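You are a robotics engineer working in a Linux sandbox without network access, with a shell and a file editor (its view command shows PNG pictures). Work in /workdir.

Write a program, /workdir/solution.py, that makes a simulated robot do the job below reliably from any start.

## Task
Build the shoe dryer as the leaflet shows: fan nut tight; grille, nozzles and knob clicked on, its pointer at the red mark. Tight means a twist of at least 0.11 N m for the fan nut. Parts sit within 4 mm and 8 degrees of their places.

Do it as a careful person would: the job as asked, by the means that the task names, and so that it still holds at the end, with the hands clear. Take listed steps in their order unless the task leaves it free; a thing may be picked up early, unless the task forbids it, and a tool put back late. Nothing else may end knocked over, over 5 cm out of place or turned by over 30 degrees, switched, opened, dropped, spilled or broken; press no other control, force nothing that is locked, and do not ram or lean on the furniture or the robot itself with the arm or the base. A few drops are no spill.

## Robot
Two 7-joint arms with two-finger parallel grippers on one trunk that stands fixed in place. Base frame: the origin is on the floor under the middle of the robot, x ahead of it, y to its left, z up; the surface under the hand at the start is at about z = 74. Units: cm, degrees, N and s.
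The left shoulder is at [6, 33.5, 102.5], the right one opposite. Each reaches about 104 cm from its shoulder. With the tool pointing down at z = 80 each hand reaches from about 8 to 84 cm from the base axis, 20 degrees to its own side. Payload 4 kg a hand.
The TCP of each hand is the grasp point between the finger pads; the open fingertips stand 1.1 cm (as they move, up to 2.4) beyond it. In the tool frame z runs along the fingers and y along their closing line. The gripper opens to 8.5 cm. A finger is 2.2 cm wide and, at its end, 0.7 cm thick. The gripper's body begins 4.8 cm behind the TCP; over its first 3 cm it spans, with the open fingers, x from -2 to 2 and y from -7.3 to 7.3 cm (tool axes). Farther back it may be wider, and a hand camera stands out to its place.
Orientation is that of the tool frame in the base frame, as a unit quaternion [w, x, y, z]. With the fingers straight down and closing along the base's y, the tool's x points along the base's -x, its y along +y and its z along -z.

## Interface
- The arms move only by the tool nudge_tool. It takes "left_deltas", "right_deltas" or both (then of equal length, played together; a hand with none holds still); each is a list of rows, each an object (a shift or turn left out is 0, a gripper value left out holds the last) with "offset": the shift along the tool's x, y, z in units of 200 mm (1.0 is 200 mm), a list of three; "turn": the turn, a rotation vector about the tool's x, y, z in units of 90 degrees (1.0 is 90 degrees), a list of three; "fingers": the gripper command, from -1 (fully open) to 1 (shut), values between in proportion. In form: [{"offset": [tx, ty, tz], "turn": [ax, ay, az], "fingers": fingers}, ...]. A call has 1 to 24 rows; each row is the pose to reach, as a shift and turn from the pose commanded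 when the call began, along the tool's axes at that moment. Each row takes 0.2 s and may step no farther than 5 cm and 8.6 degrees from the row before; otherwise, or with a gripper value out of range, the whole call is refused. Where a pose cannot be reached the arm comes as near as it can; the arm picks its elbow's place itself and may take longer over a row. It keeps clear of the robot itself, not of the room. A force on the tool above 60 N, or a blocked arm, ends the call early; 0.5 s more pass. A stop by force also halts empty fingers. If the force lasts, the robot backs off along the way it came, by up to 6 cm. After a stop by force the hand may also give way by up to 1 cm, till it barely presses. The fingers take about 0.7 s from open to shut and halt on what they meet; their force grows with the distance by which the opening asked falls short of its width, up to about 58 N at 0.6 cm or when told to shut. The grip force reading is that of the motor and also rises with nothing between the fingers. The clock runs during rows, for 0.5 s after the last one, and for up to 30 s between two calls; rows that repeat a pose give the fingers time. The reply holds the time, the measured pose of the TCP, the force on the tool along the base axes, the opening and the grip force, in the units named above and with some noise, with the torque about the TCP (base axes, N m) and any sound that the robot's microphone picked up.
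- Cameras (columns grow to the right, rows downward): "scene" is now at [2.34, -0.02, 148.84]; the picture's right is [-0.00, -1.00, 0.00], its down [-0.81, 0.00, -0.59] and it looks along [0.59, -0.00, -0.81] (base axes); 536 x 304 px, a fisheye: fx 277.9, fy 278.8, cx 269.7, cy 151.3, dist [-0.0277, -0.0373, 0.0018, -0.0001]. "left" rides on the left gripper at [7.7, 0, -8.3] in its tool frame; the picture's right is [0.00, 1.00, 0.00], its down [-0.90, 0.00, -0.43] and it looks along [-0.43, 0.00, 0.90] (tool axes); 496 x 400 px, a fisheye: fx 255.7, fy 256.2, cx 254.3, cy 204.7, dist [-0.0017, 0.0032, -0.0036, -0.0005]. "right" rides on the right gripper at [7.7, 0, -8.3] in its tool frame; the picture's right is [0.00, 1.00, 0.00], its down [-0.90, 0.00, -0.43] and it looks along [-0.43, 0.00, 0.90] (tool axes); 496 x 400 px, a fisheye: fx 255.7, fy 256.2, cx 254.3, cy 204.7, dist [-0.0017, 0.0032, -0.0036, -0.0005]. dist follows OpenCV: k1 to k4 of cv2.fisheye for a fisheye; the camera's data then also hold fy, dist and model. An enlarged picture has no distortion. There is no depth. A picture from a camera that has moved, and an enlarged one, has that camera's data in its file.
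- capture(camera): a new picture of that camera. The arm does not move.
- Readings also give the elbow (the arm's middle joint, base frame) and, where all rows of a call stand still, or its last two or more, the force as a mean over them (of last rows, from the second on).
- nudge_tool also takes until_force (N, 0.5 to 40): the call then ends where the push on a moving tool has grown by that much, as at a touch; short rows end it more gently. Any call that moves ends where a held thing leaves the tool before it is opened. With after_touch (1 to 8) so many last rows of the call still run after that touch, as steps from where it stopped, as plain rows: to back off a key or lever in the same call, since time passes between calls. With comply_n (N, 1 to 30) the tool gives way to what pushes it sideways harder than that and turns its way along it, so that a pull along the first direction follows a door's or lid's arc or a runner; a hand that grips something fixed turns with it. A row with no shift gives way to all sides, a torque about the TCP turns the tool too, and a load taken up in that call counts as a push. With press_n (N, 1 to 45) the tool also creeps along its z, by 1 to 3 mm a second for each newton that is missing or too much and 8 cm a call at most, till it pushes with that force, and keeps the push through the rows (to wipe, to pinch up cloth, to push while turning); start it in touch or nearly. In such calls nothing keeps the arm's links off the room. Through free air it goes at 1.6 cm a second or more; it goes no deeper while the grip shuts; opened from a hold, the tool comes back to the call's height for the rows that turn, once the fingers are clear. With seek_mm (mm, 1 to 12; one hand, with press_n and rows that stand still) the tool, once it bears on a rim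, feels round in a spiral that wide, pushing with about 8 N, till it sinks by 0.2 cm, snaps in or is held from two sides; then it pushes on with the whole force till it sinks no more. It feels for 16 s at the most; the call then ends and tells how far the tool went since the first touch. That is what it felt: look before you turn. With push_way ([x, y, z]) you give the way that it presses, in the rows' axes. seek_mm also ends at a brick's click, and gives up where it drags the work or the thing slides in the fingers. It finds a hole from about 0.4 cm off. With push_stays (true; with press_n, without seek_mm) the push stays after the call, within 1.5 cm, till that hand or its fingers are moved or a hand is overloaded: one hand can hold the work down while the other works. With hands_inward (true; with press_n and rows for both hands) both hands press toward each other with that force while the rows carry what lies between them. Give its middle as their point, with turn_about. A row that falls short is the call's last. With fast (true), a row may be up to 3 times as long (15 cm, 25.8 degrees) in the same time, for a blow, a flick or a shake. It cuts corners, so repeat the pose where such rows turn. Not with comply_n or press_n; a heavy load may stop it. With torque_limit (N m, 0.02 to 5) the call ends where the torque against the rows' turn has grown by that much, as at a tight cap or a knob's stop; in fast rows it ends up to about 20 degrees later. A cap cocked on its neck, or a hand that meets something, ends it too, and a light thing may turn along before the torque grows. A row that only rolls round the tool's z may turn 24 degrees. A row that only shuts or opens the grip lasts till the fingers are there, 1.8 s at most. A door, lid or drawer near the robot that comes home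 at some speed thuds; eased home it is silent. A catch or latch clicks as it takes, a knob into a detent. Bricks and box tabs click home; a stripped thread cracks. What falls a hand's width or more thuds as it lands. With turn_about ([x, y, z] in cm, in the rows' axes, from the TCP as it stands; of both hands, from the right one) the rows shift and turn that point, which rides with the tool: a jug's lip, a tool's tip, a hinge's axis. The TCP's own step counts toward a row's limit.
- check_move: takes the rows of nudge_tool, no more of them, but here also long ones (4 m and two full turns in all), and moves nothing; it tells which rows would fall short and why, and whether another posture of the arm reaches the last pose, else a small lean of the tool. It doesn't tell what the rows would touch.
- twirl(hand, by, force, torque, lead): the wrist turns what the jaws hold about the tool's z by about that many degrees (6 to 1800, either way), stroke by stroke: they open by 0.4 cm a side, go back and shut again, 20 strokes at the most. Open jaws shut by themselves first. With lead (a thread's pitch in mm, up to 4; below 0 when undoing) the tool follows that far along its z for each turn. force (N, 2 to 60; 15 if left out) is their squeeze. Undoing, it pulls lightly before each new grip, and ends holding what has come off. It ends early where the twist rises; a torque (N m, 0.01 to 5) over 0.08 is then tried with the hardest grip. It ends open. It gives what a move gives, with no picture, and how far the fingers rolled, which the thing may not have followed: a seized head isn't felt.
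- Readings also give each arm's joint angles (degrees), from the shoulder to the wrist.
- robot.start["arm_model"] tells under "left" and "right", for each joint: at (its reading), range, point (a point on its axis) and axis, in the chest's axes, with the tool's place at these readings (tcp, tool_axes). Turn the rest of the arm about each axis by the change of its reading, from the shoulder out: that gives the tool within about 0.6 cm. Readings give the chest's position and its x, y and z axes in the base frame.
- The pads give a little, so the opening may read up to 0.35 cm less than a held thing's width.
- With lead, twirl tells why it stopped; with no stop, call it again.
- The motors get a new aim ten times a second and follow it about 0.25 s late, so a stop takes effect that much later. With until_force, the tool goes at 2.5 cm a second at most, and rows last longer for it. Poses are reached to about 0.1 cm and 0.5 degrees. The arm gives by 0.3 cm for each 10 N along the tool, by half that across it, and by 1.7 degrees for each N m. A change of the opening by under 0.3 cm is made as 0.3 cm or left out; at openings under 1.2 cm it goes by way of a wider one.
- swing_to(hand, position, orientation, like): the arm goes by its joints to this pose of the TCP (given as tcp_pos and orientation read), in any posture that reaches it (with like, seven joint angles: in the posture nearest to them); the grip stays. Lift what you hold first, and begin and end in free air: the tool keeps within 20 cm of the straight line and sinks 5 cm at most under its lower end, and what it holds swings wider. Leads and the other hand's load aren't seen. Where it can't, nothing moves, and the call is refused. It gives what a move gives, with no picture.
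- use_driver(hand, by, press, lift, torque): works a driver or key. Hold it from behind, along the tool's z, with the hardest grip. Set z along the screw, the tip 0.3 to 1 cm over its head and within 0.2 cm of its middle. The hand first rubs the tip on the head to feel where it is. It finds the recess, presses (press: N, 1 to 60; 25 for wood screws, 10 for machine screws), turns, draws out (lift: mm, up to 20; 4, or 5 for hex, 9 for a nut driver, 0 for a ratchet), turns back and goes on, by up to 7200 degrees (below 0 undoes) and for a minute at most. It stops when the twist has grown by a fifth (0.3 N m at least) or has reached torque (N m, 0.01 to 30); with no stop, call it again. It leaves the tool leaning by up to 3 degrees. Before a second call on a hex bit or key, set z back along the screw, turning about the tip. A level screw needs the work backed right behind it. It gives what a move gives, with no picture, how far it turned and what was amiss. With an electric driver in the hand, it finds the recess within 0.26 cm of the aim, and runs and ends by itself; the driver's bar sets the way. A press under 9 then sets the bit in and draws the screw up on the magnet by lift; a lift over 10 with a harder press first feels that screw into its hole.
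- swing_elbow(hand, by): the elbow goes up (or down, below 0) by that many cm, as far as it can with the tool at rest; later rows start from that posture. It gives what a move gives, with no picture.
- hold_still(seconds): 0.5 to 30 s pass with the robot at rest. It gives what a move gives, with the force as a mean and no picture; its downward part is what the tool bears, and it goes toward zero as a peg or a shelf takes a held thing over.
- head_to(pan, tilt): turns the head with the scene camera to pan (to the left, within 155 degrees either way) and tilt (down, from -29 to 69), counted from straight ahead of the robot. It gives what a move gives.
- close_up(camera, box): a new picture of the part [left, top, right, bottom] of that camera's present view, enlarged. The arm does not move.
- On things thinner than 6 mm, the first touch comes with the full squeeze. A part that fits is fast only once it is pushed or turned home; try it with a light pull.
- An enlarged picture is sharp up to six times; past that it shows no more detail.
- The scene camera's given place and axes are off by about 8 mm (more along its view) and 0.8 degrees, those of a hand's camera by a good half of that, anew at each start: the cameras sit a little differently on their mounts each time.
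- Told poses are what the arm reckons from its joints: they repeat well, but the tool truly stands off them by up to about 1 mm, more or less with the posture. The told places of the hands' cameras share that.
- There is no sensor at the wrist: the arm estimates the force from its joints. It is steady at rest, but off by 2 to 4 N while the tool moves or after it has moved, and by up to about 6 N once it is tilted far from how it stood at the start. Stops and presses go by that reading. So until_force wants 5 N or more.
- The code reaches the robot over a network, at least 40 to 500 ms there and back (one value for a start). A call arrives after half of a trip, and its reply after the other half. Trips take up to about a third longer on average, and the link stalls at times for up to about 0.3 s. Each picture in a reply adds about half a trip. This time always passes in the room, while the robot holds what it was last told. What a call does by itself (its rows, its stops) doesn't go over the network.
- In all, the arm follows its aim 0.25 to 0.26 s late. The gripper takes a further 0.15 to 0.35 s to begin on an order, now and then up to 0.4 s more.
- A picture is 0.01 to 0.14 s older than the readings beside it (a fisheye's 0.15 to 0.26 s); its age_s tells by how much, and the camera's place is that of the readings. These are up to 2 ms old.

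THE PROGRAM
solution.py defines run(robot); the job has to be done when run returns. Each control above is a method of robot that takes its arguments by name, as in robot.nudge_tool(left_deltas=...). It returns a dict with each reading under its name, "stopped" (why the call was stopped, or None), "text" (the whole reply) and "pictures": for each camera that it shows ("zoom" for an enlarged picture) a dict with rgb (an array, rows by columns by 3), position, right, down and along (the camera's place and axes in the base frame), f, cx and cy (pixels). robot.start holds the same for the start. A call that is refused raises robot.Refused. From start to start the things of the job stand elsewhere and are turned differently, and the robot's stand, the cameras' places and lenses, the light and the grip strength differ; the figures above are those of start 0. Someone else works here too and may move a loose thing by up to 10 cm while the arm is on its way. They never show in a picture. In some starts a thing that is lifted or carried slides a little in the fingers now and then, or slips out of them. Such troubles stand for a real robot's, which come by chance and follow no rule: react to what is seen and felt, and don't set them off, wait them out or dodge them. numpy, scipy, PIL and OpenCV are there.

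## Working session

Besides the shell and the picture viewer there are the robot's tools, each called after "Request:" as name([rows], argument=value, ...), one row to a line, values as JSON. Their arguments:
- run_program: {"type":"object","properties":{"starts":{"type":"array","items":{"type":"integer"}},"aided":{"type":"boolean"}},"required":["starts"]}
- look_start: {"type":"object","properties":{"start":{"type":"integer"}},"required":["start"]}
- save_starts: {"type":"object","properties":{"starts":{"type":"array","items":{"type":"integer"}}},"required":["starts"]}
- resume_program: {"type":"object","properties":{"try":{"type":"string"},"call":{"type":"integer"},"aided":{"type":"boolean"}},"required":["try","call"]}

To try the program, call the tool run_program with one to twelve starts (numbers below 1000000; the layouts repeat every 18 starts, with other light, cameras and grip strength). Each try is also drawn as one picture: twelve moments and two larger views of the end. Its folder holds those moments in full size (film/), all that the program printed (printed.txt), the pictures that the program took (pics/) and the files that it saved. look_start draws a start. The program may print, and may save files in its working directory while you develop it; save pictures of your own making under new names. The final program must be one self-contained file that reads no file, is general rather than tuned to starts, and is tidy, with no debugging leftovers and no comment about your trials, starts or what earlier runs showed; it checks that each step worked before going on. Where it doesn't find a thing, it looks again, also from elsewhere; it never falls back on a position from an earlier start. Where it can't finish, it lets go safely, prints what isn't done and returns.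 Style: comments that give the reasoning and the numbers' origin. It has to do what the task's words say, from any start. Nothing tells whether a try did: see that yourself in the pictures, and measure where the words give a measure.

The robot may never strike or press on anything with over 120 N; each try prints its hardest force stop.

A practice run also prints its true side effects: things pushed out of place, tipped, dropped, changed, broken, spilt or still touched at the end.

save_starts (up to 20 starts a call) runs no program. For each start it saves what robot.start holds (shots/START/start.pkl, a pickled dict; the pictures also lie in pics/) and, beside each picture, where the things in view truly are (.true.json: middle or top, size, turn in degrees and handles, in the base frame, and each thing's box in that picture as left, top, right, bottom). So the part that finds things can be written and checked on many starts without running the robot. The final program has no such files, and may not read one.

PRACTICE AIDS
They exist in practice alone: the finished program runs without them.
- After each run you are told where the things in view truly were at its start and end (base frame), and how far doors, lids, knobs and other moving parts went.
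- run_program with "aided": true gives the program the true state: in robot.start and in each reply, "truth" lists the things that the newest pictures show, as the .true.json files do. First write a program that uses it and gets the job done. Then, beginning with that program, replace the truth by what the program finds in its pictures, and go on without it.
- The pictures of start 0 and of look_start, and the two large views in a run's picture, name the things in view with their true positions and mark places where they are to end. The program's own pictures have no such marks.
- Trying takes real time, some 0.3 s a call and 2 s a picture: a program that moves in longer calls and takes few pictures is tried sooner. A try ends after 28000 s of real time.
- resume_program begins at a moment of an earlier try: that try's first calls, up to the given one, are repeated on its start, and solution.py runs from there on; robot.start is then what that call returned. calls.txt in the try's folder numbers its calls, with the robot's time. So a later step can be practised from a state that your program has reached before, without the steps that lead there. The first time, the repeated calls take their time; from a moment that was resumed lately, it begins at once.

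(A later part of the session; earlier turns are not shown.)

```bash
cd /workdir; cat dev/src/30_vision.py dev/src/40_arm.py
```

```text
# ---------------------------------------------------------------------------- vision

def camera_pose(picture):
    axes = np.c_[picture["right"], picture["down"], picture["along"]]
    return Pose(picture["position"], Rotation.from_matrix(axes).as_matrix())


def sample(image, pixels):
    pixels = pixels.astype(np.float32)
    return cv2.remap(image, pixels[..., 0], pixels[..., 1], cv2.INTER_LINEAR)


class View:
    """An enlarged (undistorted) picture, the camera's place and the hand's balls in front of it."""

    def __init__(self, picture, mount, white, balls):
        self.told, self.balls = camera_pose(picture), balls
        self.pose = self.told @ mount
        self.f, self.centre = picture["f"], np.array([picture["cx"], picture["cy"]])
        self.size = np.array(picture["rgb"].shape[1::-1])
        # Logarithms make contrast independent of the light; the 14 keeps the grain of dark areas down.
        red, green, blue = np.log(picture["rgb"].astype(np.float32) + 14).transpose(2, 0, 1)
        self.tint = cv2.GaussianBlur(np.dstack([red - green, blue - green]), (0, 0), 1.2) - np.float32(white)
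        self.light = cv2.GaussianBlur((red + green + blue) / 3, (0, 0), 0.8)
        planes = np.dstack([self.light, 1.2 * self.tint])
        self.slopes = [cv2.Sobel(planes, cv2.CV_32F, *d, scale=1 / 8) for d in ((1, 0), (0, 1))]
        self.blur = self.wide = None  # the edge map last asked for

    def project(self, points, pose=None):
        q = (pose or self.pose).inward(points)
        return self.centre + self.f * q[..., :2] / np.maximum(q[..., 2:], 0.1)

    def normals(self, points, tangents):
        along = unit(self.project(points + 0.01 * tangents) - self.project(points))
        return along[..., ::-1] * [1, -1]

    def pixel_size(self, point):
        return max(self.pose.inward(point)[2], 1) / self.f

    def contains(self, pixels):
        return np.all((pixels > 2) & (pixels < self.size - 3), -1)

    def shows(self, points):
        """Which points are in the picture and not behind the hand."""
        rays, balls = points - self.pose.p, self.balls[:, :3] - self.pose.p
        nearest = unit(rays) @ balls.T
        along = np.clip(nearest, 0, length(rays)[:, None])
        gaps = dot(balls, balls) - 2 * along * nearest + along ** 2
        return self.contains(self.project(points)) & np.all(gaps > self.balls[:, 3] ** 2, -1)

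    @cached_property
    def thin_edges(self):
        """One-pixel edges as cosine and sine of twice their direction, and where the view is free."""
        gx, gy = self.slopes
        doubled = (dot(gx, gx) - dot(gy, gy)) + 2j * dot(gx, gy)
        strength, angle = np.sqrt(np.abs(doubled)), np.angle(doubled)
        pixels = np.dstack(np.meshgrid(*map(np.arange, self.size)))
        across = np.dstack([np.cos(angle / 2), np.sin(angle / 2)])
        crest = (strength > sample(strength, pixels + across)) & (strength >= sample(strength, pixels - across))
        coarse = (pixels[4::8, 4::8] - self.centre) / self.f
        far = self.pose.outward(30 * np.dstack([coarse, np.ones(coarse.shape[:2])]).reshape(-1, 3))
        free = cv2.resize(np.float32(self.shows(far)).reshape(coarse.shape[:2]), tuple(self.size))
        edge = crest * clearness(strength) * free
        return np.dstack([edge * np.cos(angle), edge * np.sin(angle), free]).astype(np.float32)

    def edge_map(self, blur):
        """The thin edges, widened so that a clear one still reads 1."""
        blur = max(1.0, round(blur * 2) / 2)
        if blur != self.blur:
            self.blur, self.wide = blur, cv2.GaussianBlur(self.thin_edges, (0, 0), blur)
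            self.wide[..., :2] /= np.maximum(length(self.wide[..., :2]), 0.4 / blur)[..., None]
        return self.wide

    def crests(self, pixels, normals, reach):
        """For each offset along each normal: where the nearest edge lies, and how clear it is."""
        offsets = np.arange(-reach, reach + 1)
        lines = pixels[:, None] + normals[:, None] * offsets[:, None]
        gx, gy = (sample(s, lines) for s in self.slopes)
        nx, ny = normals.T[..., None, None]
        across, along = length(gx * nx + gy * ny), length(gx * ny - gy * nx)
        before, after = np.roll(across, 1, 1), np.roll(across, -1, 1)
        clear = clearness(across - along) * (across > before) * (across >= after) * (np.abs(offsets) < reach)
        exact = offsets + 0.5 * (after - before) / np.maximum(2 * across - before - after, 1e-6) * (clear > 0)
        index = np.arange(len(offsets))
        below = np.maximum.accumulate(np.where(clear > 0.2, index, -999), 1)
        above = np.minimum.accumulate(np.where(clear > 0.2, index, 999)[:, ::-1], 1)[:, ::-1]
        nearest = np.clip(np.where(index - below <= above - index, below, above), 0, 2 * reach)
        return np.take_along_axis(exact, nearest, 1), np.take_along_axis(clear, nearest, 1)


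def clearness(slope):
    """0 for grain (under 1 % a pixel), toward 1 for an edge."""
    slope = np.maximum(slope, 0) ** 2
    return slope / (slope + 0.02 ** 2)


def visible_edges(shape, pose, view, others):
    spacing = max(4 * view.pixel_size(pose.p + pose.R @ shape.middle), shape.size / 120)
    points, tangents = shape.edges(pose.inward(view.pose.p), spacing)
    world = pose.outward(points)
    seen = view.shows(world)
    for other in others:
        if other.may_hide(world, view.pose.p):
            seen &= ~other.shape.hides(other.pose.inward(world), other.pose.inward(view.pose.p))
    return points[seen], view.normals(world[seen], tangents[seen] @ pose.R.T), len(points)


@dataclass
class Fit:
    pose: Pose
    score: float = 0.0  # the share of the visible edges that was found
    shown: float = 0.0  # the share of the edges that was in view
    count: int = 0  # of edge points in view
    matches: tuple = ()  # for each view: model points, normals, where along those the edges lay

    @property
    def support(self):
        """Edges found beyond chance, which gives about 0.3: this ranks rival readings of one thing."""
        return (self.score - 0.3) * self.count


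def shifts(x, y=None, z=0.0, tilt=0.0, yaw=0.0):
    """Ways in which a guessed pose may be off: rows of a shift and a turn."""
    sizes = np.array([x, x if y is None else y, z, tilt, tilt, yaw])
    return np.diag(sizes)[sizes > 0]


def fit(shape, pose, views, freedom, others=(), pivot=None):
    """Moves the shape, within its freedom, until its edges lie on those of the pictures."""
    pivot = shape.middle if pivot is None else pivot
    start, about = pose, pose.outward(pivot[None])[0]

    def moved(x):
        motion = x @ freedom
        R = turn(motion[3:])
        return Pose(about + motion[:3] + R @ (start.p - about), R @ start.R)

    x, random = np.zeros(len(freedom)), np.random.default_rng(0)
    for spread, tries in ((1.0, 600), (0.25, 60), (0.0, 1)):
        pose, seen, total = moved(x), [], 0
        for view in views:
            points, normals, count = visible_edges(shape, pose, view, others)
            total += count
            if len(points):
                pixels = view.project(pose.outward(points))
                slopes = np.array([dot(view.project(moved(x + step).outward(points)) - pixels, normals) / 0.02
                                   for step in 0.02 * np.eye(len(x))]).T
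                seen.append((view, points, normals, pixels, slopes))
        if sum(len(s[1]) for s in seen) < 12:
            return Fit(pose)
        slopes = np.concatenate([s[4] for s in seen])
        reach = int(np.clip(1.2 * spread * length(slopes).max(), 0, 60)) + 5
        places, clear = (np.concatenate(t) for t in zip(*(s[0].crests(s[3], s[2], reach) for s in seen)))
        # The models hold to about 0.3 mm, the edges to about a pixel.
        blur = np.concatenate([np.full(len(s[1]), np.hypot(0.9, 0.03 / s[0].pixel_size(about))) for s in seen])
        rows = np.arange(len(slopes))

        def compare(steps, width):
            offsets = steps @ slopes.T
            k = np.clip(np.rint(offsets) + reach, 0, 2 * reach).astype(int)
            misses = places[rows, k] - offsets
            return misses, clear[rows, k] * np.exp(-0.5 * (misses / (width * blur)) ** 2)

        def merit(steps, width):
            return compare(steps, width)[1].mean(1) - 0.01 * dot(x + steps, x + steps)

        steps = spread * random.uniform(-1, 1, (tries, len(x))) * np.linspace(0, 1, tries)[:, None] ** 0.5
        steps = steps[np.argsort(-merit(steps, 2))[:16]]
        for width in (3, 2, 2, 1.5, 1, 1, 1)[0 if spread else 3:]:
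            misses, weights = compare(steps, width)
            weighted = (weights / blur ** 2)[:, None] * slopes.T / 8  # neighbouring points err alike
            steps = steps + np.linalg.solve(weighted @ slopes + np.eye(len(x)),
                                            weighted @ misses[..., None] - (x + steps)[..., None])[..., 0]
        step = steps[np.argmax(merit(steps, 1))]
        x = x + step
    misses, weights = (a[0] for a in compare(step[None], 1))
    cuts = np.cumsum([len(s[1]) for s in seen])[:-1]
    matches = [(view, points[good], normals[good], (dot(pixels, normals) + offsets)[good])
               for (view, points, normals, pixels, _), offsets, good
               in zip(seen, np.split(slopes @ step + misses, cuts), np.split(weights > 0.2, cuts))]
    return Fit(moved(x), weights.mean(), len(slopes) / total, len(slopes), matches)


def read_mark(kind, pose, views):
    """Turns a part's pose so that its mark lies where the pictures have it; also gives the contrast."""
    poses = pose @ kind.mark.turns
    contrast, weight = np.zeros(len(poses)), 1e-6
    for view in views:
        seen = ~kind.shape.hides(kind.mark.bright, pose.inward(view.pose.p))
        if seen.any() and view.shows(pose.outward(kind.mark.bright[seen])).mean() > 0.7:
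            bright, dark = (sample(view.light, view.project(poses.outward(points[seen]))).mean(1)
                            for points in (kind.mark.bright, kind.mark.dark))
            contrast += (bright - dark) / view.pixel_size(pose.p)
            weight += 1 / view.pixel_size(pose.p)
    return poses[np.argmax(contrast)], contrast.max() / weight


def calibrate(views, dryer):
    """Finds how the hand camera sits on its mount, and the dryer's place, from views of the dryer."""

    def unpack(x):
        return Pose(x[:3], turn(x[3:6])), Pose(dryer.p + x[6:9], spin(x[9]) @ dryer.R)

    def misses(x):
        mount, place = unpack(x)
        pixels = [dot(view.project(place.outward(points), view.told @ mount), normals) - found
                  for f in fits for view, points, normals, found in f.matches]
        return np.concatenate(pixels + [5 * x[:6]])

    places = np.concatenate([grid(dryer.p + z * UP, 3, 0.6) for z in (-2, -1, 0, 1, 2)])
    dryer = search(DRYER, views, places, spin(np.arange(-6, 7, 2)) @ dryer.R, 0.6)[0].pose
    x = np.zeros(10)
    # Each view is fitted by itself; from the joint solution the fits are then repeated more tightly.
    for freedom in (shifts(0.8, z=0.5, yaw=1.5), shifts(0.3, z=0.3, tilt=0.5, yaw=0.5), shifts(0.1, z=0.1, tilt=0.2, yaw=0.2)):
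        fits = [fit(DRYER, unpack(x)[1], [view], freedom) for view in views]
        fits = [f for f in fits if f.shown > 0.2]
        fits = [f for f in fits if f.score > 0.7 * max(g.score for g in fits)]
        solved = least_squares(misses, x, loss="cauchy")
        x = solved.x
        for view in views:
            view.pose = view.told @ unpack(x)[0]
    return *unpack(x), np.median(np.abs(solved.fun))


def grid(middle, half, step):
    x, y = (np.arange(-h, h + step / 2, step) for h in np.broadcast_to(half, 2))
    return middle + np.dstack(np.broadcast_arrays(x[:, None], y, 0)).reshape(-1, 3)


@cache
def template(shape, direction):
    """Some of the edges that the shape shows toward a direction (whole numbers, own axes)."""
    points, tangents = shape.edges(shape.middle + 40 * unit(np.array(direction, float)), shape.size / 30)
    chosen = np.linspace(0, len(points) - 1, int(40 + 2.5 * shape.size)).astype(int)
    return points[chosen], tangents[chosen]


def likeness(view, tint, pixels):
    """How well the picture has a part's tint at these pixels, 0 to 1."""
    if tint is None:
        return np.ones(pixels.shape[:-1])
    seen, tint = sample(view.tint, pixels), np.array(tint)
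    if not tint.any():
        return np.exp(-0.5 * (length(seen) / 0.16) ** 2)
    # Shade and gloss change the depth of a tint, hardly its direction.
    depth = seen @ tint / (tint @ tint)
    return np.clip((depth - 0.25) / 0.25, 0, 1) * np.exp(-(1 - unit(seen) @ unit(tint)) / 0.03)


def search(shape, views, places, turns, step, tint=None, count=1, resting=False):
    """Tries the shape at every place in every turn; returns the best, a little apart."""
    best, best_turn = np.zeros(len(places)), np.zeros(len(places), int)
    lifts = [-(shape.hull @ R[2]).min() * UP * resting - (R @ shape.middle) * [1, 1, 0] for R in turns]
    for k, (R, lift) in enumerate(zip(turns, lifts)):
        total, cover = np.zeros(len(places)), np.full(len(places), 0.5)
        for view in views:
            middles = places + lift + R @ shape.middle
            spots = view.pose.inward(middles).astype(np.float32)
            inside = np.flatnonzero(view.contains(view.project(middles)))
            if not len(inside):
                continue
            edges = view.edge_map(0.55 * step * view.f / np.median(spots[inside, 2]))
            directions = np.rint(3.5 * unit(view.pose.p - middles[inside]) @ R).astype(int)
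            groups = directions @ [1, 16, 256]
            for group in np.unique(groups):
                members = inside[groups == group][:32000]
                points, tangents = template(shape, tuple(directions[np.argmax(groups == group)]))
                arms = (points - shape.middle) @ R.T
                nx, ny = view.normals(middles[members].mean(0) + arms, tangents @ R.T).T

                def pixels(offsets):
                    q = spots[members, None] + (offsets @ view.pose.R).astype(np.float32)
                    return np.float32(view.centre) + np.float32(view.f) * q[..., :2] / q[..., 2:]

                found = sample(edges, pixels(arms))
                colour = likeness(view, tint, pixels(0.75 * arms[::4])).mean(1)
                total[members] += colour * (found[..., 0] @ (nx * nx - ny * ny) + found[..., 1] @ (2 * nx * ny)) / len(nx)
                cover[members] += found[..., 2].mean(1)
        best_turn[total / cover > best] = k
        best = np.maximum(best, total / cover)
    found = []
    for _ in range(count):
        k = np.argmax(best)
        found.append(Fit(Pose(places[k] + lifts[best_turn[k]], turns[best_turn[k]]), best[k]))
        best[length((places - places[k])[:, :2]) < 1.5] = -1
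    return found


# ---------------------------------------------------------------------------- arm

class Trouble(Exception):
    """A step did not work; the work goes on from a fresh look."""


def heard_click(reply):
    return "snap" in reply["text"] or "click" in reply["text"]


def tip_reach(opening):
    """How far the fingertips stand beyond the TCP: they swing on 5.7 cm links, 1.1 to 2.4 cm."""
    return np.sqrt(5.7 ** 2 - (opening / 2 - 0.5) ** 2) - 3.27


def hand_balls(opening):
    """Balls (x, y, z, radius in the tool frame) that fill the hand; the camera's come last."""
    tip, pad = tip_reach(opening), opening / 2
    finger = [(x, pad + r, tip - back, r) for back, r in ((0.4, 0.42), (1.2, 0.45), (2.2, 0.6), (3.2, 0.65))
              for x in (r - 1.1, 1.1 - r)]
    finger += [(0, pad + 1.2, tip - 4.4, 1.3), (0, pad + 2.1, tip - 5.2, 1.1),
               (0, pad / 2 + 3.3, -5.2, 1.5), (0, 5.4, -7.5, 1.9), (0, pad / 2 + 1, -5.8, 2)]
    body = [(0, 0, -8.6, 3.8), (0, 0, -12, 3.9)] + [(0, 0, z, 4.8) for z in (-17, -22, -27, -32)]
    cameras = [(5.3, y, -16.5, 3) for y in (-2.3, 2.3)] + [(5, 0, -11, 2), (8.3, 0, -9.8, 2.9)]
    return np.array(finger + [(x, -y, z, r) for x, y, z, r in finger] + body + cameras)


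class Arm:
    """One arm: its readings, a model of what it can reach, its moves and its camera."""

    # Link lengths from the arm model: upper arm, forearm, wrist centre to TCP.
    UPPER, FORE, HAND = 42.1, 31.4, 30.95

    def __init__(self, robot, side, readings):
        self.robot, self.side, self.readings = robot, side, readings
        self.sign = 1 if side == "left" else -1
        self.shoulder = np.array([6, 33.5 * self.sign, 102.5])
        self.park = Pose((41, 52 * self.sign, 105), spin(200 * self.sign) @ DOWN_AXES)  # out of the other's way
        self.load = None  # the held part, in the tool frame
        self.lens = readings["pictures"][side]
        self.camera = self.pose.inverse() @ camera_pose(self.lens)  # in the tool frame, as told
        self.mount, self.white = Pose(), (0, 0)  # the camera's error of place and of colour

    def call(self, control, **arguments):
        try:
            reply = getattr(self.robot, control)(**arguments)
        except self.robot.Refused as refusal:
            raise Trouble(f"{control} was refused: {refusal}") from refusal
        self.readings.update(reply)
        return reply

    def read(self, name):
        return self.readings[f"{self.side}_{name}"]

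    @property
    def pose(self):
        w, x, y, z = self.read("orientation")
        return Pose(self.read("tcp_pos"), Rotation.from_quat([x, y, z, w]).as_matrix())

    @property
    def width(self):
        return self.read("grip_width")

    @property
    def twisted(self):
        """Near the shoulder the upper arm may wind itself up, away from the posture of the reach model."""
        return abs(self.read("joint angles")[2]) > 60

    @property
    def held(self):
        """The held part where it is in the room."""
        return replace(self.load, pose=self.pose @ self.load.pose)

    def posture(self, pose):
        """Shoulder-to-wrist distance and the seven joint angles, with the elbow at its highest."""
        span = pose.p - self.HAND * pose.axis - self.shoulder
        reach, out = length(span), unit(span)
        level = unit(np.cross(UP, out))
        along = np.clip((self.UPPER ** 2 - self.FORE ** 2 + reach ** 2) / (2 * reach), 0, self.UPPER)
        elbow = out * along[..., None] + np.cross(out, level) * np.sqrt(self.UPPER ** 2 - along ** 2)[..., None]
        fore = unit(span - elbow)
        hinge = np.cross(fore, pose.axis)
        hinge = unit(hinge + level * 2 * np.maximum(0.45 - length(hinge), 0)[..., None])  # a straight wrist need not twist

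        def angle(a, b, about):
            return np.degrees(np.arctan2(dot(np.cross(a, b), about), dot(a, b)))

        joints = [-self.sign * heading(span), angle(UP, elbow, level), 0 * reach, angle(elbow, fore, level),
                  self.sign * angle(level, hinge, fore), angle(fore, pose.axis, hinge),
                  wrap(180 + self.sign * angle(hinge, pose.R[..., 1], pose.axis))]
        return reach, np.stack(joints, -1)

    def slack(self, pose):
        """Room left to the arm's limits, roughly in cm; below 0 the pose is not to be used."""
        reach, joints = self.posture(pose)
        twist, bend, roll = np.abs(np.moveaxis(joints[..., 4:], -1, 0))
        wrist = pose.p - self.HAND * pose.axis
        trunk = np.hypot(wrist[..., 0], np.maximum(self.sign * wrist[..., 1], 0))  # with the other shoulder
        # Stretched, the arm spans 73.5; folded, 24.3.  Joint 6 ends at 117, joint 7 at 175.
        return np.min([71.5 - reach, reach - 27, trunk - 22, (112 - bend) / 3, 1 + bend / 8,
                       (140 - twist) / 3, (160 - roll) / 3], axis=0)

    def way(self, start, goal):
        """Close-set poses from start to goal, turning the way round that keeps joint 7 in range.

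        Seen from above the wrist goes straight, so the way stays in reach if its ends are.
        """
        yaws = heading(start.R[:, 1]), heading(goal.R[:, 1])
        first, last = spin(-yaws[0]) @ start.R, spin(-yaws[1]) @ goal.R
        t = np.linspace(0, 1, 41)

        def poses(sweep):
            R = spin(yaws[0] + t * sweep) @ turn(np.outer(t, turn_vector(last @ first.T))) @ first
            swing = R[..., 2] - start.axis - np.outer(t, goal.axis - start.axis)
            return Pose(start.p + np.outer(t, goal.p - start.p) + self.HAND * swing * [1, 1, 0], R)

        def last_roll(sweep):
            return abs(np.unwrap(self.posture(poses(sweep))[1][:, 6], period=360)[-1])

        sweep = wrap(yaws[1] - yaws[0])
        return poses(min((sweep, sweep - 360, sweep + 360), key=last_roll))

    def nudge(self, rows, **options):
        reply = self.call("nudge_tool", **{f"{self.side}_deltas": rows}, **options)
        if self.load and "left the tool" in reply["text"]:
            self.load = None
            raise Trouble("a part slipped out of the fingers")
        return reply

    def follow(self, way, step, rest=2, **options):
        """Plays a way that begins at the tool in even rows; rest rows let the arm catch up."""
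        turns = Rotation.from_matrix(way.R.copy())
        angles = np.degrees((turns[1:] * turns[:-1].inv()).magnitude())
        # A row may turn by 8.6 degrees.
        marks = np.r_[0, np.cumsum(np.maximum(length(np.diff(way.p, axis=0)) / step, angles / 8) + 1e-6)]
        times = np.r_[np.linspace(0, marks[-1], int(marks[-1]) + 2), [marks[-1]] * rest]
        way = Pose(np.transpose([np.interp(times, marks, p) for p in way.p.T]), Slerp(marks, turns)(times).as_matrix())
        for k in range(0, len(way) - 1, 21):  # 21 rows stay under a half turn
            rows = way[k].inverse() @ way[k + 1:k + 22]
            reply = self.nudge([{"offset": list(p / 20), "turn": list(v / 90)}
                                for p, v in zip(rows.p, turn_vector(rows.R))], **options)
            if reply["stopped"]:
                break
        return reply

    def move(self, goal, step=2.0, **options):
        return self.follow(Pose.join([self.pose[None], goal[None]]), step, **options)

    def feel(self, goal, force=9):
        """Creeps toward the goal until it touches something; the force reading is off by up to 4 N."""
        return self.move(goal, step=0.4, rest=1, until_force=force)

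    def lean_on(self, force, floor):
        """Pushes down, 3 mm (about 4 N) at a time, until a click, the force or the floor; then eases off."""
        up, commanded = self.pose.R[2] / 20, self.pose.p[2]
        while True:
            reply = self.nudge([{"offset": list(-0.3 * up)}] * 2)
            commanded -= 0.3
            if reply["stopped"]:
                return heard_click(reply)
            # Stretched out, the arm gives up to 0.9 cm for each 10 N, so 4.5 cm are enough for any push.
            if heard_click(reply) or self.read("contact_force")[2] > force or self.pose.p[2] < floor or commanded < floor - 4.5:
                self.nudge([{"offset": list((self.pose.p[2] - commanded + 0.1) * up)}] * 2)
                return heard_click(reply)

    def screw(self, by, torque, calls=1):
        """Runs the held nut down its 1.25 mm thread, and tells whether the twist rose to the torque."""
        tight = any("rose" in self.call("twirl", hand=self.side, by=by, force=30, torque=torque, lead=1.25)["text"]
                    for _ in range(calls))
        roll = self.read("joint angles")[6]
        if abs(roll) > 120:  # the strokes can leave the wrist at the end of its range; the fingers are open
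            self.follow(self.pose @ Pose(R=spin(np.linspace(0, -self.sign * roll, 5))), 1)
        return tight

    def swing(self, goal):
        """Goes by the joints into the posture that the reach model assumes."""
        x, y, z, w = Rotation.from_matrix(goal.R).as_quat()
        return self.call("swing_to", hand=self.side, position=list(goal.p), orientation=[w, x, y, z],
                         like=list(self.posture(goal)[1]))

    def grip(self, opening):
        return self.call("nudge_tool", **{f"{self.side}_deltas": [{"fingers": 1 - opening / 4.25}] * 2})

    def vantage(self, target, distance, roll=0, tip=0, toward=0):
        """A tool pose whose camera sees the target past the fingers; far out, the tool leans to reach."""
        R = (spin(heading(target - self.shoulder)) @ lean(-np.arange(0, 45, 3)) @ spin(toward) @ lean(-tip)
             @ spin(self.sign * (180 - roll) - toward) @ DOWN_AXES)
        poses = Pose(target - R @ (self.camera.p + distance * np.array([-0.14, 0, 0.99])), R)
        return poses[np.argmin(np.maximum(self.posture(poses)[0], 70))]

    def view(self, points=None):
        """An enlarged picture round these points, or of all that the fingers leave free."""
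        middle, half = np.array([254, 160]), 155
        if points is not None:
            q = (self.pose @ self.camera).inward(points)
            # The lens is within 1 % of an ideal fisheye.
            pixels = self.lens["f"] * unit(q[:, :2]) * np.arctan2(length(q[:, :2]), q[:, 2])[:, None]
            half = np.clip(np.ptp(pixels, axis=0).max() / 2 + 15, 45, half)
            middle = (pixels.min(0) + pixels.max(0)) / 2 + [self.lens["cx"], self.lens["cy"]]
        middle = np.clip(middle, half, np.array(self.lens["rgb"].shape[1::-1]) - half)
        box = [int(edge) for edge in (*(middle - half), *(middle + half))]
        picture = self.call("close_up", camera=self.side, box=box)["pictures"]["zoom"]
        balls = hand_balls(self.width)[:-4]
        return View(picture, self.mount, self.white, np.c_[self.pose.outward(balls[:, :3]), balls[:, 3]])
```

```bash
cd /workdir; cat dev/src/50_bench.py
```

```text
# ---------------------------------------------------------------------------- the bench

def directions(tilts, step):
    """Turns that point z evenly all round, at each of these tilts."""
    return np.concatenate([spin(np.linspace(0, 360, int(360 * np.sin(np.radians(tilt)) / step) + 1, endpoint=False))
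                           @ lean(tilt) for tilt in tilts])


def near(point, places):
    """Within 1 cm across and 2 cm in height, which pictures from above tell less well."""
    return any(length((point - place) * [1, 1, 0.5]) < 1 for place in places)


def twist(a, b):
    """By how much two upright poses are turned against each other."""
    return abs(wrap(heading(a.R[:, 0]) - heading(b.R[:, 0])))


def laden_balls(opening, load=None):
    """The hand's balls, with points on what it holds."""
    if load is None:
        return hand_balls(opening)
    points = load.hull[::len(load.hull) // 70 + 1]
    return np.r_[hand_balls(opening), np.c_[points, np.zeros(len(points))]]


@dataclass
class Plan:
    """How to take a part and where to leave it."""
    merit: float
    arm: Arm
    part: Thing
    grip: Grip
    grasp: Pose  # the tool in the part's frame
    goal: Pose  # the part in the room


class Bench:
    """What stands on the table, as far as the pictures have shown it, and the ways between."""

    def __init__(self, dryer, obstacles):
        self.dryer, self.obstacles = Thing(DRYER, dryer), obstacles
        self.built, self.loose = {}, []
        self.bare = np.empty((0, 4))  # places on the board, and how far it is bare round them
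        self.doubts = []  # places where a part was not as it had seemed from afar
        self.mishaps = []  # places of the hand when a part went missing
        self.touches = []  # places where the fingers met something unseen
        self.entered = set()  # steps whose part has been let go in its place

    def things(self, *left_out):
        return [t for t in (self.dryer, *self.obstacles, *self.built.values(), *self.loose) if t not in left_out]

    def level(self, height):
        return self.dryer.pose.p[2] + height

    def seat(self, step):
        return self.dryer.pose @ step.pose

    def stands(self, pose):
        return pose.tilt < 1 and abs(pose.p[2] - self.level(BOARD)) < 0.45

    def settle(self, part):
        """The board's height is better known than that of a part on it."""
        gap = part.hull[:, 2].min() - self.level(BOARD)
        if abs(gap) < 0.45:
            part.pose = part.pose.raised(-gap)

    def pointer_is_off(self, part):
        return part.kind is KNOB and twist(part.pose, self.dryer.pose) > 8

    def looks_home(self, part, step):
        """One picture tells a height only to about 0.4 cm; the touch tells the rest."""
        return part is not None and part.middle[2] < self.level(step.seat) + part.shape.middle[2] + 0.7

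    def sockets(self):
        return self.dryer.pose.outward(np.c_[SOCKETS, np.ones(4)])

    def move_dryer(self, pose):
        shift = pose @ self.dryer.pose.inverse()
        for thing in (self.dryer, *self.built.values()):
            thing.pose = shift @ thing.pose

    # ------------------------------------------------------------------------ finding

    def find_dryer(self, views, hiding=()):
        """Follows the dryer, which stands loose and may be pushed by 10 cm."""
        def refined(pose):
            others = [*self.built.values(), *hiding]
            return fit(DRYER, pose, views, shifts(0.4, yaw=1.5), others)

        found = refined(self.dryer.pose)
        if found.score < 0.45:
            turns = spin(np.arange(-30, 31, 2)) @ self.dryer.pose.R
            self.move_dryer(search(DRYER, views, grid(self.dryer.pose.p, 12, 0.6), turns, 0.6)[0].pose)
            found = refined(self.dryer.pose)
        if found.score < 0.35:
            raise Trouble("the dryer is not to be seen")
        self.move_dryer(found.pose)

    def identify(self, kind, pose, views, freedom, others):
        """Fits a part, turned as its mark says; without its pointer an upright knob is no knob."""
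        found = fit(kind.shape, pose, views, freedom, others)
        if kind.mark:
            pose, contrast = read_mark(kind, found.pose, views)
            if kind is KNOB and pose.tilt < 30:
                found = fit(kind.shape, pose, views, shifts(0.1, yaw=3), others)
                found.score += 0.3 if contrast > 0.4 else -0.3
            else:
                found.pose = pose
        return found

    def resolve(self, part, views):
        """Finds from close pictures just how a part lies, and which way up."""
        kind, step = part.kind, np.clip(100 / part.shape.size, 8, 20)
        low = np.r_[part.middle[:2], part.hull[:, 2].min()]
        places = np.concatenate([grid(low + z * UP, 2, 0.4) for z in np.arange(-1, 1.1, 0.4)])
        # Any attitude may occur, but on its side is the commonest and the hardest to see.
        ranges = directions(np.linspace(0, 180, int(180 / step) + 1), step), directions([90], step / 2)
        poses = [part.pose] + [search(kind.shape, views, places, turns, 0.4, kind.tint, 1, True)[0].pose for turns in ranges]
        poses += [pose @ kind.shape.turned_over for pose in poses]
        freedom = shifts(0.4, z=0.4, tilt=step / 2, yaw=step / 2)
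        return max((self.identify(kind, pose, views, freedom, self.things(part)) for pose in poses),
                   key=lambda f: f.support * (1 - f.pose.tilt / 2000))

    def confirm(self, part, views):
        """Tells whether a part lies as it was thought to, and corrects its pose."""
        kind, others, upright = part.kind, self.things(part), part.pose.tilt < 10
        freedom = shifts(0.8, z=0.03, yaw=5 * bool(kind.mark or not upright))
        found = fit(kind.shape, part.pose, views, freedom, others)
        # From afar a fallen part can pass for a standing one; from close by it then reaches 0.55, the right pose 0.64 or more.
        if found.score < (0.58 if self.stands(part.pose) and not near(part.pose.p, self.doubts) else 0.4):
            return False
        if upright and kind is not CARTRIDGE:
            if fit(kind.shape, found.pose @ kind.shape.turned_over, views, freedom, others).support > found.support:
                return False
        if upright and kind is KNOB and twist(read_mark(kind, found.pose, views)[0], found.pose) > 8:
            return False
        part.pose = found.pose
        return True

    def may_rest(self, part):
        """A real part bears on something and overlaps nothing."""
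        things = self.things()
        return (min(part.hull[:, 2].min() - self.level(BOARD), *(t.distance(part.hull).min() for t in things)) < 0.8
                and not any(part.overlaps(t) or t.overlaps(part) for t in things))

    def has_double(self, part):
        """An empty socket, or a drawing on the leaflet, can pass for a part with 0.12 more than chance gives."""
        return near(part.middle, self.sockets()) or any(t.shape is LEAFLET and t.distance(part.hull).min() < 3 for t in self.obstacles)

    def admit(self, finds, least):
        """Takes, and returns, the best finds that are still wanted and leave room for one another."""
        before = len(self.loose)
        for kind, found in sorted(finds, key=lambda f: -f[1].support):
            part = Thing(kind.shape, found.pose, kind)
            if self.missing()[kind] and found.score > least + 0.12 * self.has_double(part) and self.may_rest(part):
                self.loose.append(part)
        return self.loose[before:]

    def missing(self):
        return Counter(s.kind for s in STEPS if s not in self.built) - Counter(p.kind for p in self.loose)

    def ground(self, step):
        """Places round the dryer, as far as the table goes."""
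        places = grid(self.dryer.pose.p, (34, 62), step)
        return places[self.dryer.distance(places - 3 * UP) > 0.5]

    def find_standing(self, views):
        """Looks for all that is not built in, upright on the board; gives the finds that are left in doubt."""
        def take(guesses, known, least):
            finds = [(kind, self.identify(kind, pose, views, shifts(0.45, z=0.3, yaw=8 * (kind is CARTRIDGE)),
                                          [thing for thing in known if thing.pose is not pose]))
                     for kind, pose in guesses if self.missing()[kind]]
            self.admit([(kind, f) for kind, f in finds if self.stands(f.pose) and not near(f.pose.p, self.doubts)
                        and not self.has_double(Thing(kind.shape, f.pose))], least)
            return finds

        # What is still where it was comes before a look-alike elsewhere; a fallen part keeps its pose from close by.
        guesses, known = [(part.kind, part.pose) for part in self.loose], self.things()
        self.loose = [part for part in self.loose if not self.stands(part.pose) and not near(part.pose.p, self.doubts)
                      and fit(part.shape, part.pose, views, shifts(0.1), self.things(part)).score > 0.5]
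        take(guesses, known, 0.5)
        places = self.ground(0.5) + BOARD * UP
        for kind, count in self.missing().items():
            turns = spin(np.arange(0, 180, 15 if kind is CARTRIDGE else 180))
            spare = 6 if kind is KNOB else 3  # the dark knob hardly stands out from the board
            guesses += [(kind, f.pose) for f in search(kind.shape, views, places, turns, 0.5, kind.tint, count + spare, True)]
        take(guesses, self.things(), 0.58)  # chance gives up to 0.4
        return take(guesses, self.things(), 0.47)  # this round knows what the last one's finds hide

    def find_fallen(self, views, leaning):
        """Tries the missing parts in the poses that they come to rest in by themselves, or leaning on something."""
        top, known, finds = grid(self.dryer.pose.p, 15, 0.7), self.things(), []
        places = np.concatenate([self.ground(0.7) + (BOARD - 0.4) * UP] + [top + z * UP for z in np.arange(-3.5, 4, 0.9)])
        places = places[np.min([t.distance(places + UP) for t in known], axis=0) > 0.3]
        for kind in self.missing():
            step = np.clip(130 / kind.shape.size, 9, 25)
            turns = directions(np.arange(step, 180, step) if leaning else (0, 86, 180), step)
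            if kind is CARTRIDGE:
                turns = np.concatenate([turns, turns @ spin(90)])
            freedom = shifts(0.5, z=0.5, tilt=step / 2, yaw=step / 2)
            finds += [(kind, self.identify(kind, rough.pose, views, freedom, known))
                      for rough in search(kind.shape, views, places, turns, 0.7, kind.tint, 10, True)]
        return finds

    def open_board(self, views, height):
        """A map of places at this height over the board, and through which of them a picture sees its green."""
        places = grid(self.dryer.pose.p + (BOARD + height) * UP, (30, 60), 0.5).reshape(121, -1, 3)
        green = [likeness(v, BOARD_TINT, v.project(places)) * v.contains(v.project(places)) for v in views]
        return places, np.max(green, axis=0) > 0.4

    def find_spots(self, views):
        """From afar a small part shows few clear edges, but it leaves a spot on the board that nothing else explains."""
        places, known = self.open_board(views, 1.1)
        known |= np.min([thing.distance(places) for thing in self.things()], axis=0) < 1.2
        spots = uniform_filter(1.0 - known, 3) * (uniform_filter(1.0 * known, 17) > 0.6)  # 1.5 cm wide, with board round it
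        finds = []
        while spots.max() > 0.5:
            spot = places[np.unravel_index(np.argmax(spots), spots.shape)]
            spots[length(places - spot) < 4] = 0
            for kind in self.missing():
                tints = [likeness(v, kind.tint, v.project(spot[None, None])) for v in views if v.shows(spot[None])[0]]
                if kind.shape.size < 5 and tints and np.median(tints) > 0.6:
                    finds.append((kind, Fit(Pose(spot - 1.1 * UP), 0.5, count=500)))
        return finds

    def find_bare(self, views):
        places, green = self.open_board(views, 0)
        room = 0.5 * distance_transform_edt(green)
        self.bare = np.dstack([places, room])[room > 2]

    # ------------------------------------------------------------------------ planning

    @staticmethod
    def gaps(tools, balls, things, floor):
        """The room round each ball, for a stack of tool poses."""
        points = tools.outward(balls[:, :3])
        room = points[..., 2] - floor
        for thing in things:
            room = np.minimum(room, thing.distance(points))
        return room - balls[:, 3]

    def route(self, arm, start, goal, balls, things, floor):
        """The lowest way that stays 2 cm clear of everything, or None if none is within reach."""
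        straight = arm.way(start, goal)
        bow = np.outer(np.sin(np.linspace(0, np.pi, len(straight))), unit(np.cross(UP, goal.p - start.p)))
        ways = [Pose(straight.p + detour * bow, straight.R) for detour in (0, 6, -6, 12, -12, 20, -20)]
        if arm.load and arm.load.shape.size < 5:  # the fingers could not get it out of a socket: not over them
            ways.sort(key=lambda way: np.sum(length((way.p[:, None] - self.sockets())[..., :2]).min(0) < 4))
        lifts = np.arange(0, 30, 1.5)[:, None]
        for way in ways:
            blocked = self.gaps(way.raised(lifts), balls, things, floor).min(-1) < 2
            z = maximum_filter1d(way.p[:, 2] + (blocked * (lifts + 1.5)).max(0), 3)
            way = way.at_height(np.minimum(np.maximum.accumulate(z), np.maximum.accumulate(z[::-1])[::-1]))
            if arm.slack(way).min() > min(arm.slack(start), 0) - 1:
                return Pose.join([start[None], way, goal[None]])
        return None

    def viewpoint(self, arm, part, taken):
        """A clear pose with a free sight of the part, from another side than the views taken."""
        slants = [(0, 0)] + [(22, toward) for toward in (0, 90, 180, 270)]
        tools = Pose.join([arm.vantage(part.middle, distance + part.shape.size / 2, roll, *slant)[None]
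                           for distance, roll, slant in product((17, 25), range(-135, 136, 45), slants)])
        rays, others = (tools @ arm.camera).p - part.middle, self.things(part)
        lines = part.middle + np.linspace(0.1, 1, 19)[:, None, None] * rays
        sight = np.min([thing.distance(lines) for thing in others], axis=(0, 1))
        apart = np.min([length(unit(rays) - unit(v.pose.p - part.middle)) for v in taken] + [0 * sight + 0.7], axis=0)
        merit = np.minimum(sight, 2) / 2 + 3 * apart - length(rays) / 30 - np.abs(arm.posture(tools)[1][:, 6]) / 600
        room = self.gaps(tools, hand_balls(arm.width), self.things(), self.level(BOARD)).min(-1)
        return tools[np.argmax(merit - 10 * (room < 2) - 10 * (arm.slack(tools) < 0))]

    def rate(self, arms, tools, balls, things, floor):
        """How well each arm can come to each pose, work its fingers there and leave; -inf if it can't."""
        way = Pose.join([tools.backed(np.array([[0], [2], [4], [7]])), tools.raised(np.array([[3], [7]]))])
        gaps = self.gaps(way, balls, things, floor).min(0)
        slack = np.array([arm.slack(way).min(0) for arm in arms])
        rolls = np.array([arm.posture(tools)[1][:, 6] for arm in arms])
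        tilts = 180 - tools.tilt
        # Wanted: reach to spare, room round the hand, an easy wrist, an upright tool that closes level.
        merit = (np.minimum(slack, 6) / 4 - np.exp(-gaps / 0.7).sum(-1) / 3 - (rolls / 180) ** 2
                 - tilts / 25 - (tilts / 45) ** 2 - 8 * np.abs(tools.R[:, 2, 1]))
        return np.where((gaps.min(-1) > 0) & (slack > 0), merit, -np.inf)

    def plans(self, arms, part, grips, goals, keyed=False):
        """The best plan for each arm, grip and tilt.

        goals(grip, tilt) gives the poses in which the part may be left when it is held at the grip's first yaw.
        """
        others, board = self.things(part), self.level(BOARD)
        floor = np.clip(part.hull[:, 2].min(), self.level(TABLE), board)
        for grip, tilt in ((grip, tilt) for grip in grips for tilt in grip.tilts):
            grasps, places = grip.tools(tilt), goals(grip, tilt)
            balls = np.r_[hand_balls(grip.opening), hand_balls(grip.width + 0.3)]
            if not len(places) or self.gaps(grasps[0].backed(np.arange(5)), balls, [Thing(part.shape, Pose())], -np.inf).min() < 0:
                continue
            take = self.rate(arms, part.pose @ grasps, balls, others, floor)
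            leave = self.rate(arms, places @ grasps[0], balls, others, board)
            for arm, merits in zip(arms, take[:, :, None] + leave[:, None]):
                if keyed:  # left only in the turn that goes with its grasp
                    merits = np.where(np.eye(len(merits)), merits, -np.inf)
                a, b = np.unravel_index(np.argmax(merits), merits.shape)
                if merits[a, b] > -np.inf:
                    yield Plan(merits[a, b] - 4 * abs(grip.aside), arm, part, grip, grasps[a], places[b] @ grasps[0] @ grasps[a].inverse())

    def fittings(self, arms, part, step):
        """Plans that bring a part to its place, if no other loose part lies in the way there."""
        seat = self.seat(step).raised(step.fall)
        arriving = Thing(part.shape, self.seat(step).raised(step.depth))
        if any(arriving.overlaps(other) or other.overlaps(arriving) for other in self.loose if other is not part):
            return []
        return self.plans(arms, part, part.kind.grips, lambda grip, tilt: seat @ Pose(R=spin(np.array(grip.yaws) - grip.yaws[0])),
                          keyed=part.kind is KNOB)

    def restings(self, part, R):
        """The part in this attitude, turned all round, on a few roomy spots of bare board near it."""
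        turns = spin(np.arange(0, 360, 30)) @ R
        hull = (part.shape.hull - part.shape.middle) @ R.T
        poses = Pose(-hull[:, 2].min() * UP, turns) @ Pose(-part.shape.middle)
        places, radius = self.bare[:, :3], length(hull[:, :2]).max()
        room = np.min([t.distance(places + 1.5 * UP) for t in self.things()], axis=0) - radius
        bare = self.bare[:, 3] - min(radius, 4)
        merit = np.minimum(room, 6) + np.minimum(bare, 2) - length(places - part.middle) / 8
        free, found = (room > 1) & (bare > 0), [poses[:0]]
        for other in self.loose:
            if other is not part and not self.stands(other.pose):  # the hand will need room there
                free &= length(places - other.middle) > 13
        while free.any() and len(found) < 9:
            spot = places[free][np.argmax(merit[free])]
            found.append(Pose(spot) @ poses)
            free &= length(places - spot) > 7
        return Pose.join(found)

    def ease(self, arms, part, places, grip, grasps):
        """How well the part could be taken up again from each of these places."""
        room = hand_balls(grip.opening), self.things(part), self.level(BOARD)
        return np.max([self.rate(arms, places @ grasp, *room) for grasp in grasps], axis=(0, 1))

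    def standings(self, arms, part):
        """Plans that stand a part upright on bare board, where it can be taken from above."""
        places, first = self.restings(part, np.eye(3)), part.kind.grips[0]
        places = places[self.ease(arms, part, places, first, first.tools(0)[::4]) > -np.inf]
        grips = [replace(grip, tilts=Grip.tilts) for grip in part.kind.grips]
        grips += [grip.slanted(30, 45, 60, 75) for grip in part.kind.waists if part.pose.tilt > 40]
        return self.plans(arms, part, grips, lambda grip, tilt: places)

    def layings(self, arms, part):
        """Plans that lay a part on its side, at such a place and turn that it can then be stood up."""
        @cache
        def easy(grip, side):
            places = self.restings(part, lean(-90 * side) @ spin(-grip.yaws[0]))
            ease = self.ease(arms, part, places, grip, (grip.tools(45 * side)[0], grip.tools(-45 * side)[len(grip.yaws) // 2]))
            return places[ease > ease.max(initial=-np.inf) - 1.5]

        for waist in part.kind.waists if part.pose.tilt > 40 else ():
            grip = replace(waist, height=part.shape.top - waist.height) if part.pose.tilt > 135 else waist
            yield from self.plans(arms, part, [grip.slanted(*range(45, 151, 15))], lambda _, tilt: easy(waist, np.sign(tilt)))

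    def movings(self, arms, part):
        """Plans that only bring a part out into the open as it lies, gripped across, corner to corner or end to end."""
        grips = [replace(waist, height=part.shape.top / 2, width=np.abs(spin(roll)[0, :2]) @ (waist.width, part.shape.top),
                         tilts=(tilt,), roll=roll, aside=aside)
                 for waist, aside in product(part.kind.waists, (0, 0.6, -0.6))
                 for tilt, roll in ((0, 0), (180, 0), *product([90], range(0, 180, 30)))]
        return self.plans(arms, part, [grip for grip in grips if grip.width < 7.6],
                          lambda grip, tilt: self.restings(part, DOWN_AXES @ grip.tools(tilt).R[0].T))

    def shifting(self, arms, parts):
        """A plan that brings one of these parts a step nearer to where it can be fitted from, or None."""
        neighbours = [other for other in self.loose if other not in parts
                      and any(other.distance(part.middle[None] + 5 * UP) < 8 for part in parts)]
        for chosen, planner in product((parts, neighbours), (self.standings, self.layings, self.movings)):
            plan = self.best(plan for part in chosen for plan in planner(arms, part))
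            if plan:
                return plan
        return None

    def best(self, plans):
        """The best of the plans whose part can also be carried all the way."""
        for plan in sorted(plans, key=lambda plan: -plan.merit):
            balls = laden_balls(plan.grip.width, Thing(plan.part.shape, plan.grasp.inverse()))
            start, goal = ((pose @ plan.grasp).raised(3) for pose in (plan.part.pose, plan.goal))
            if self.route(plan.arm, start, goal, balls, self.things(plan.part), self.level(LOW)):
                return plan
        return None
```

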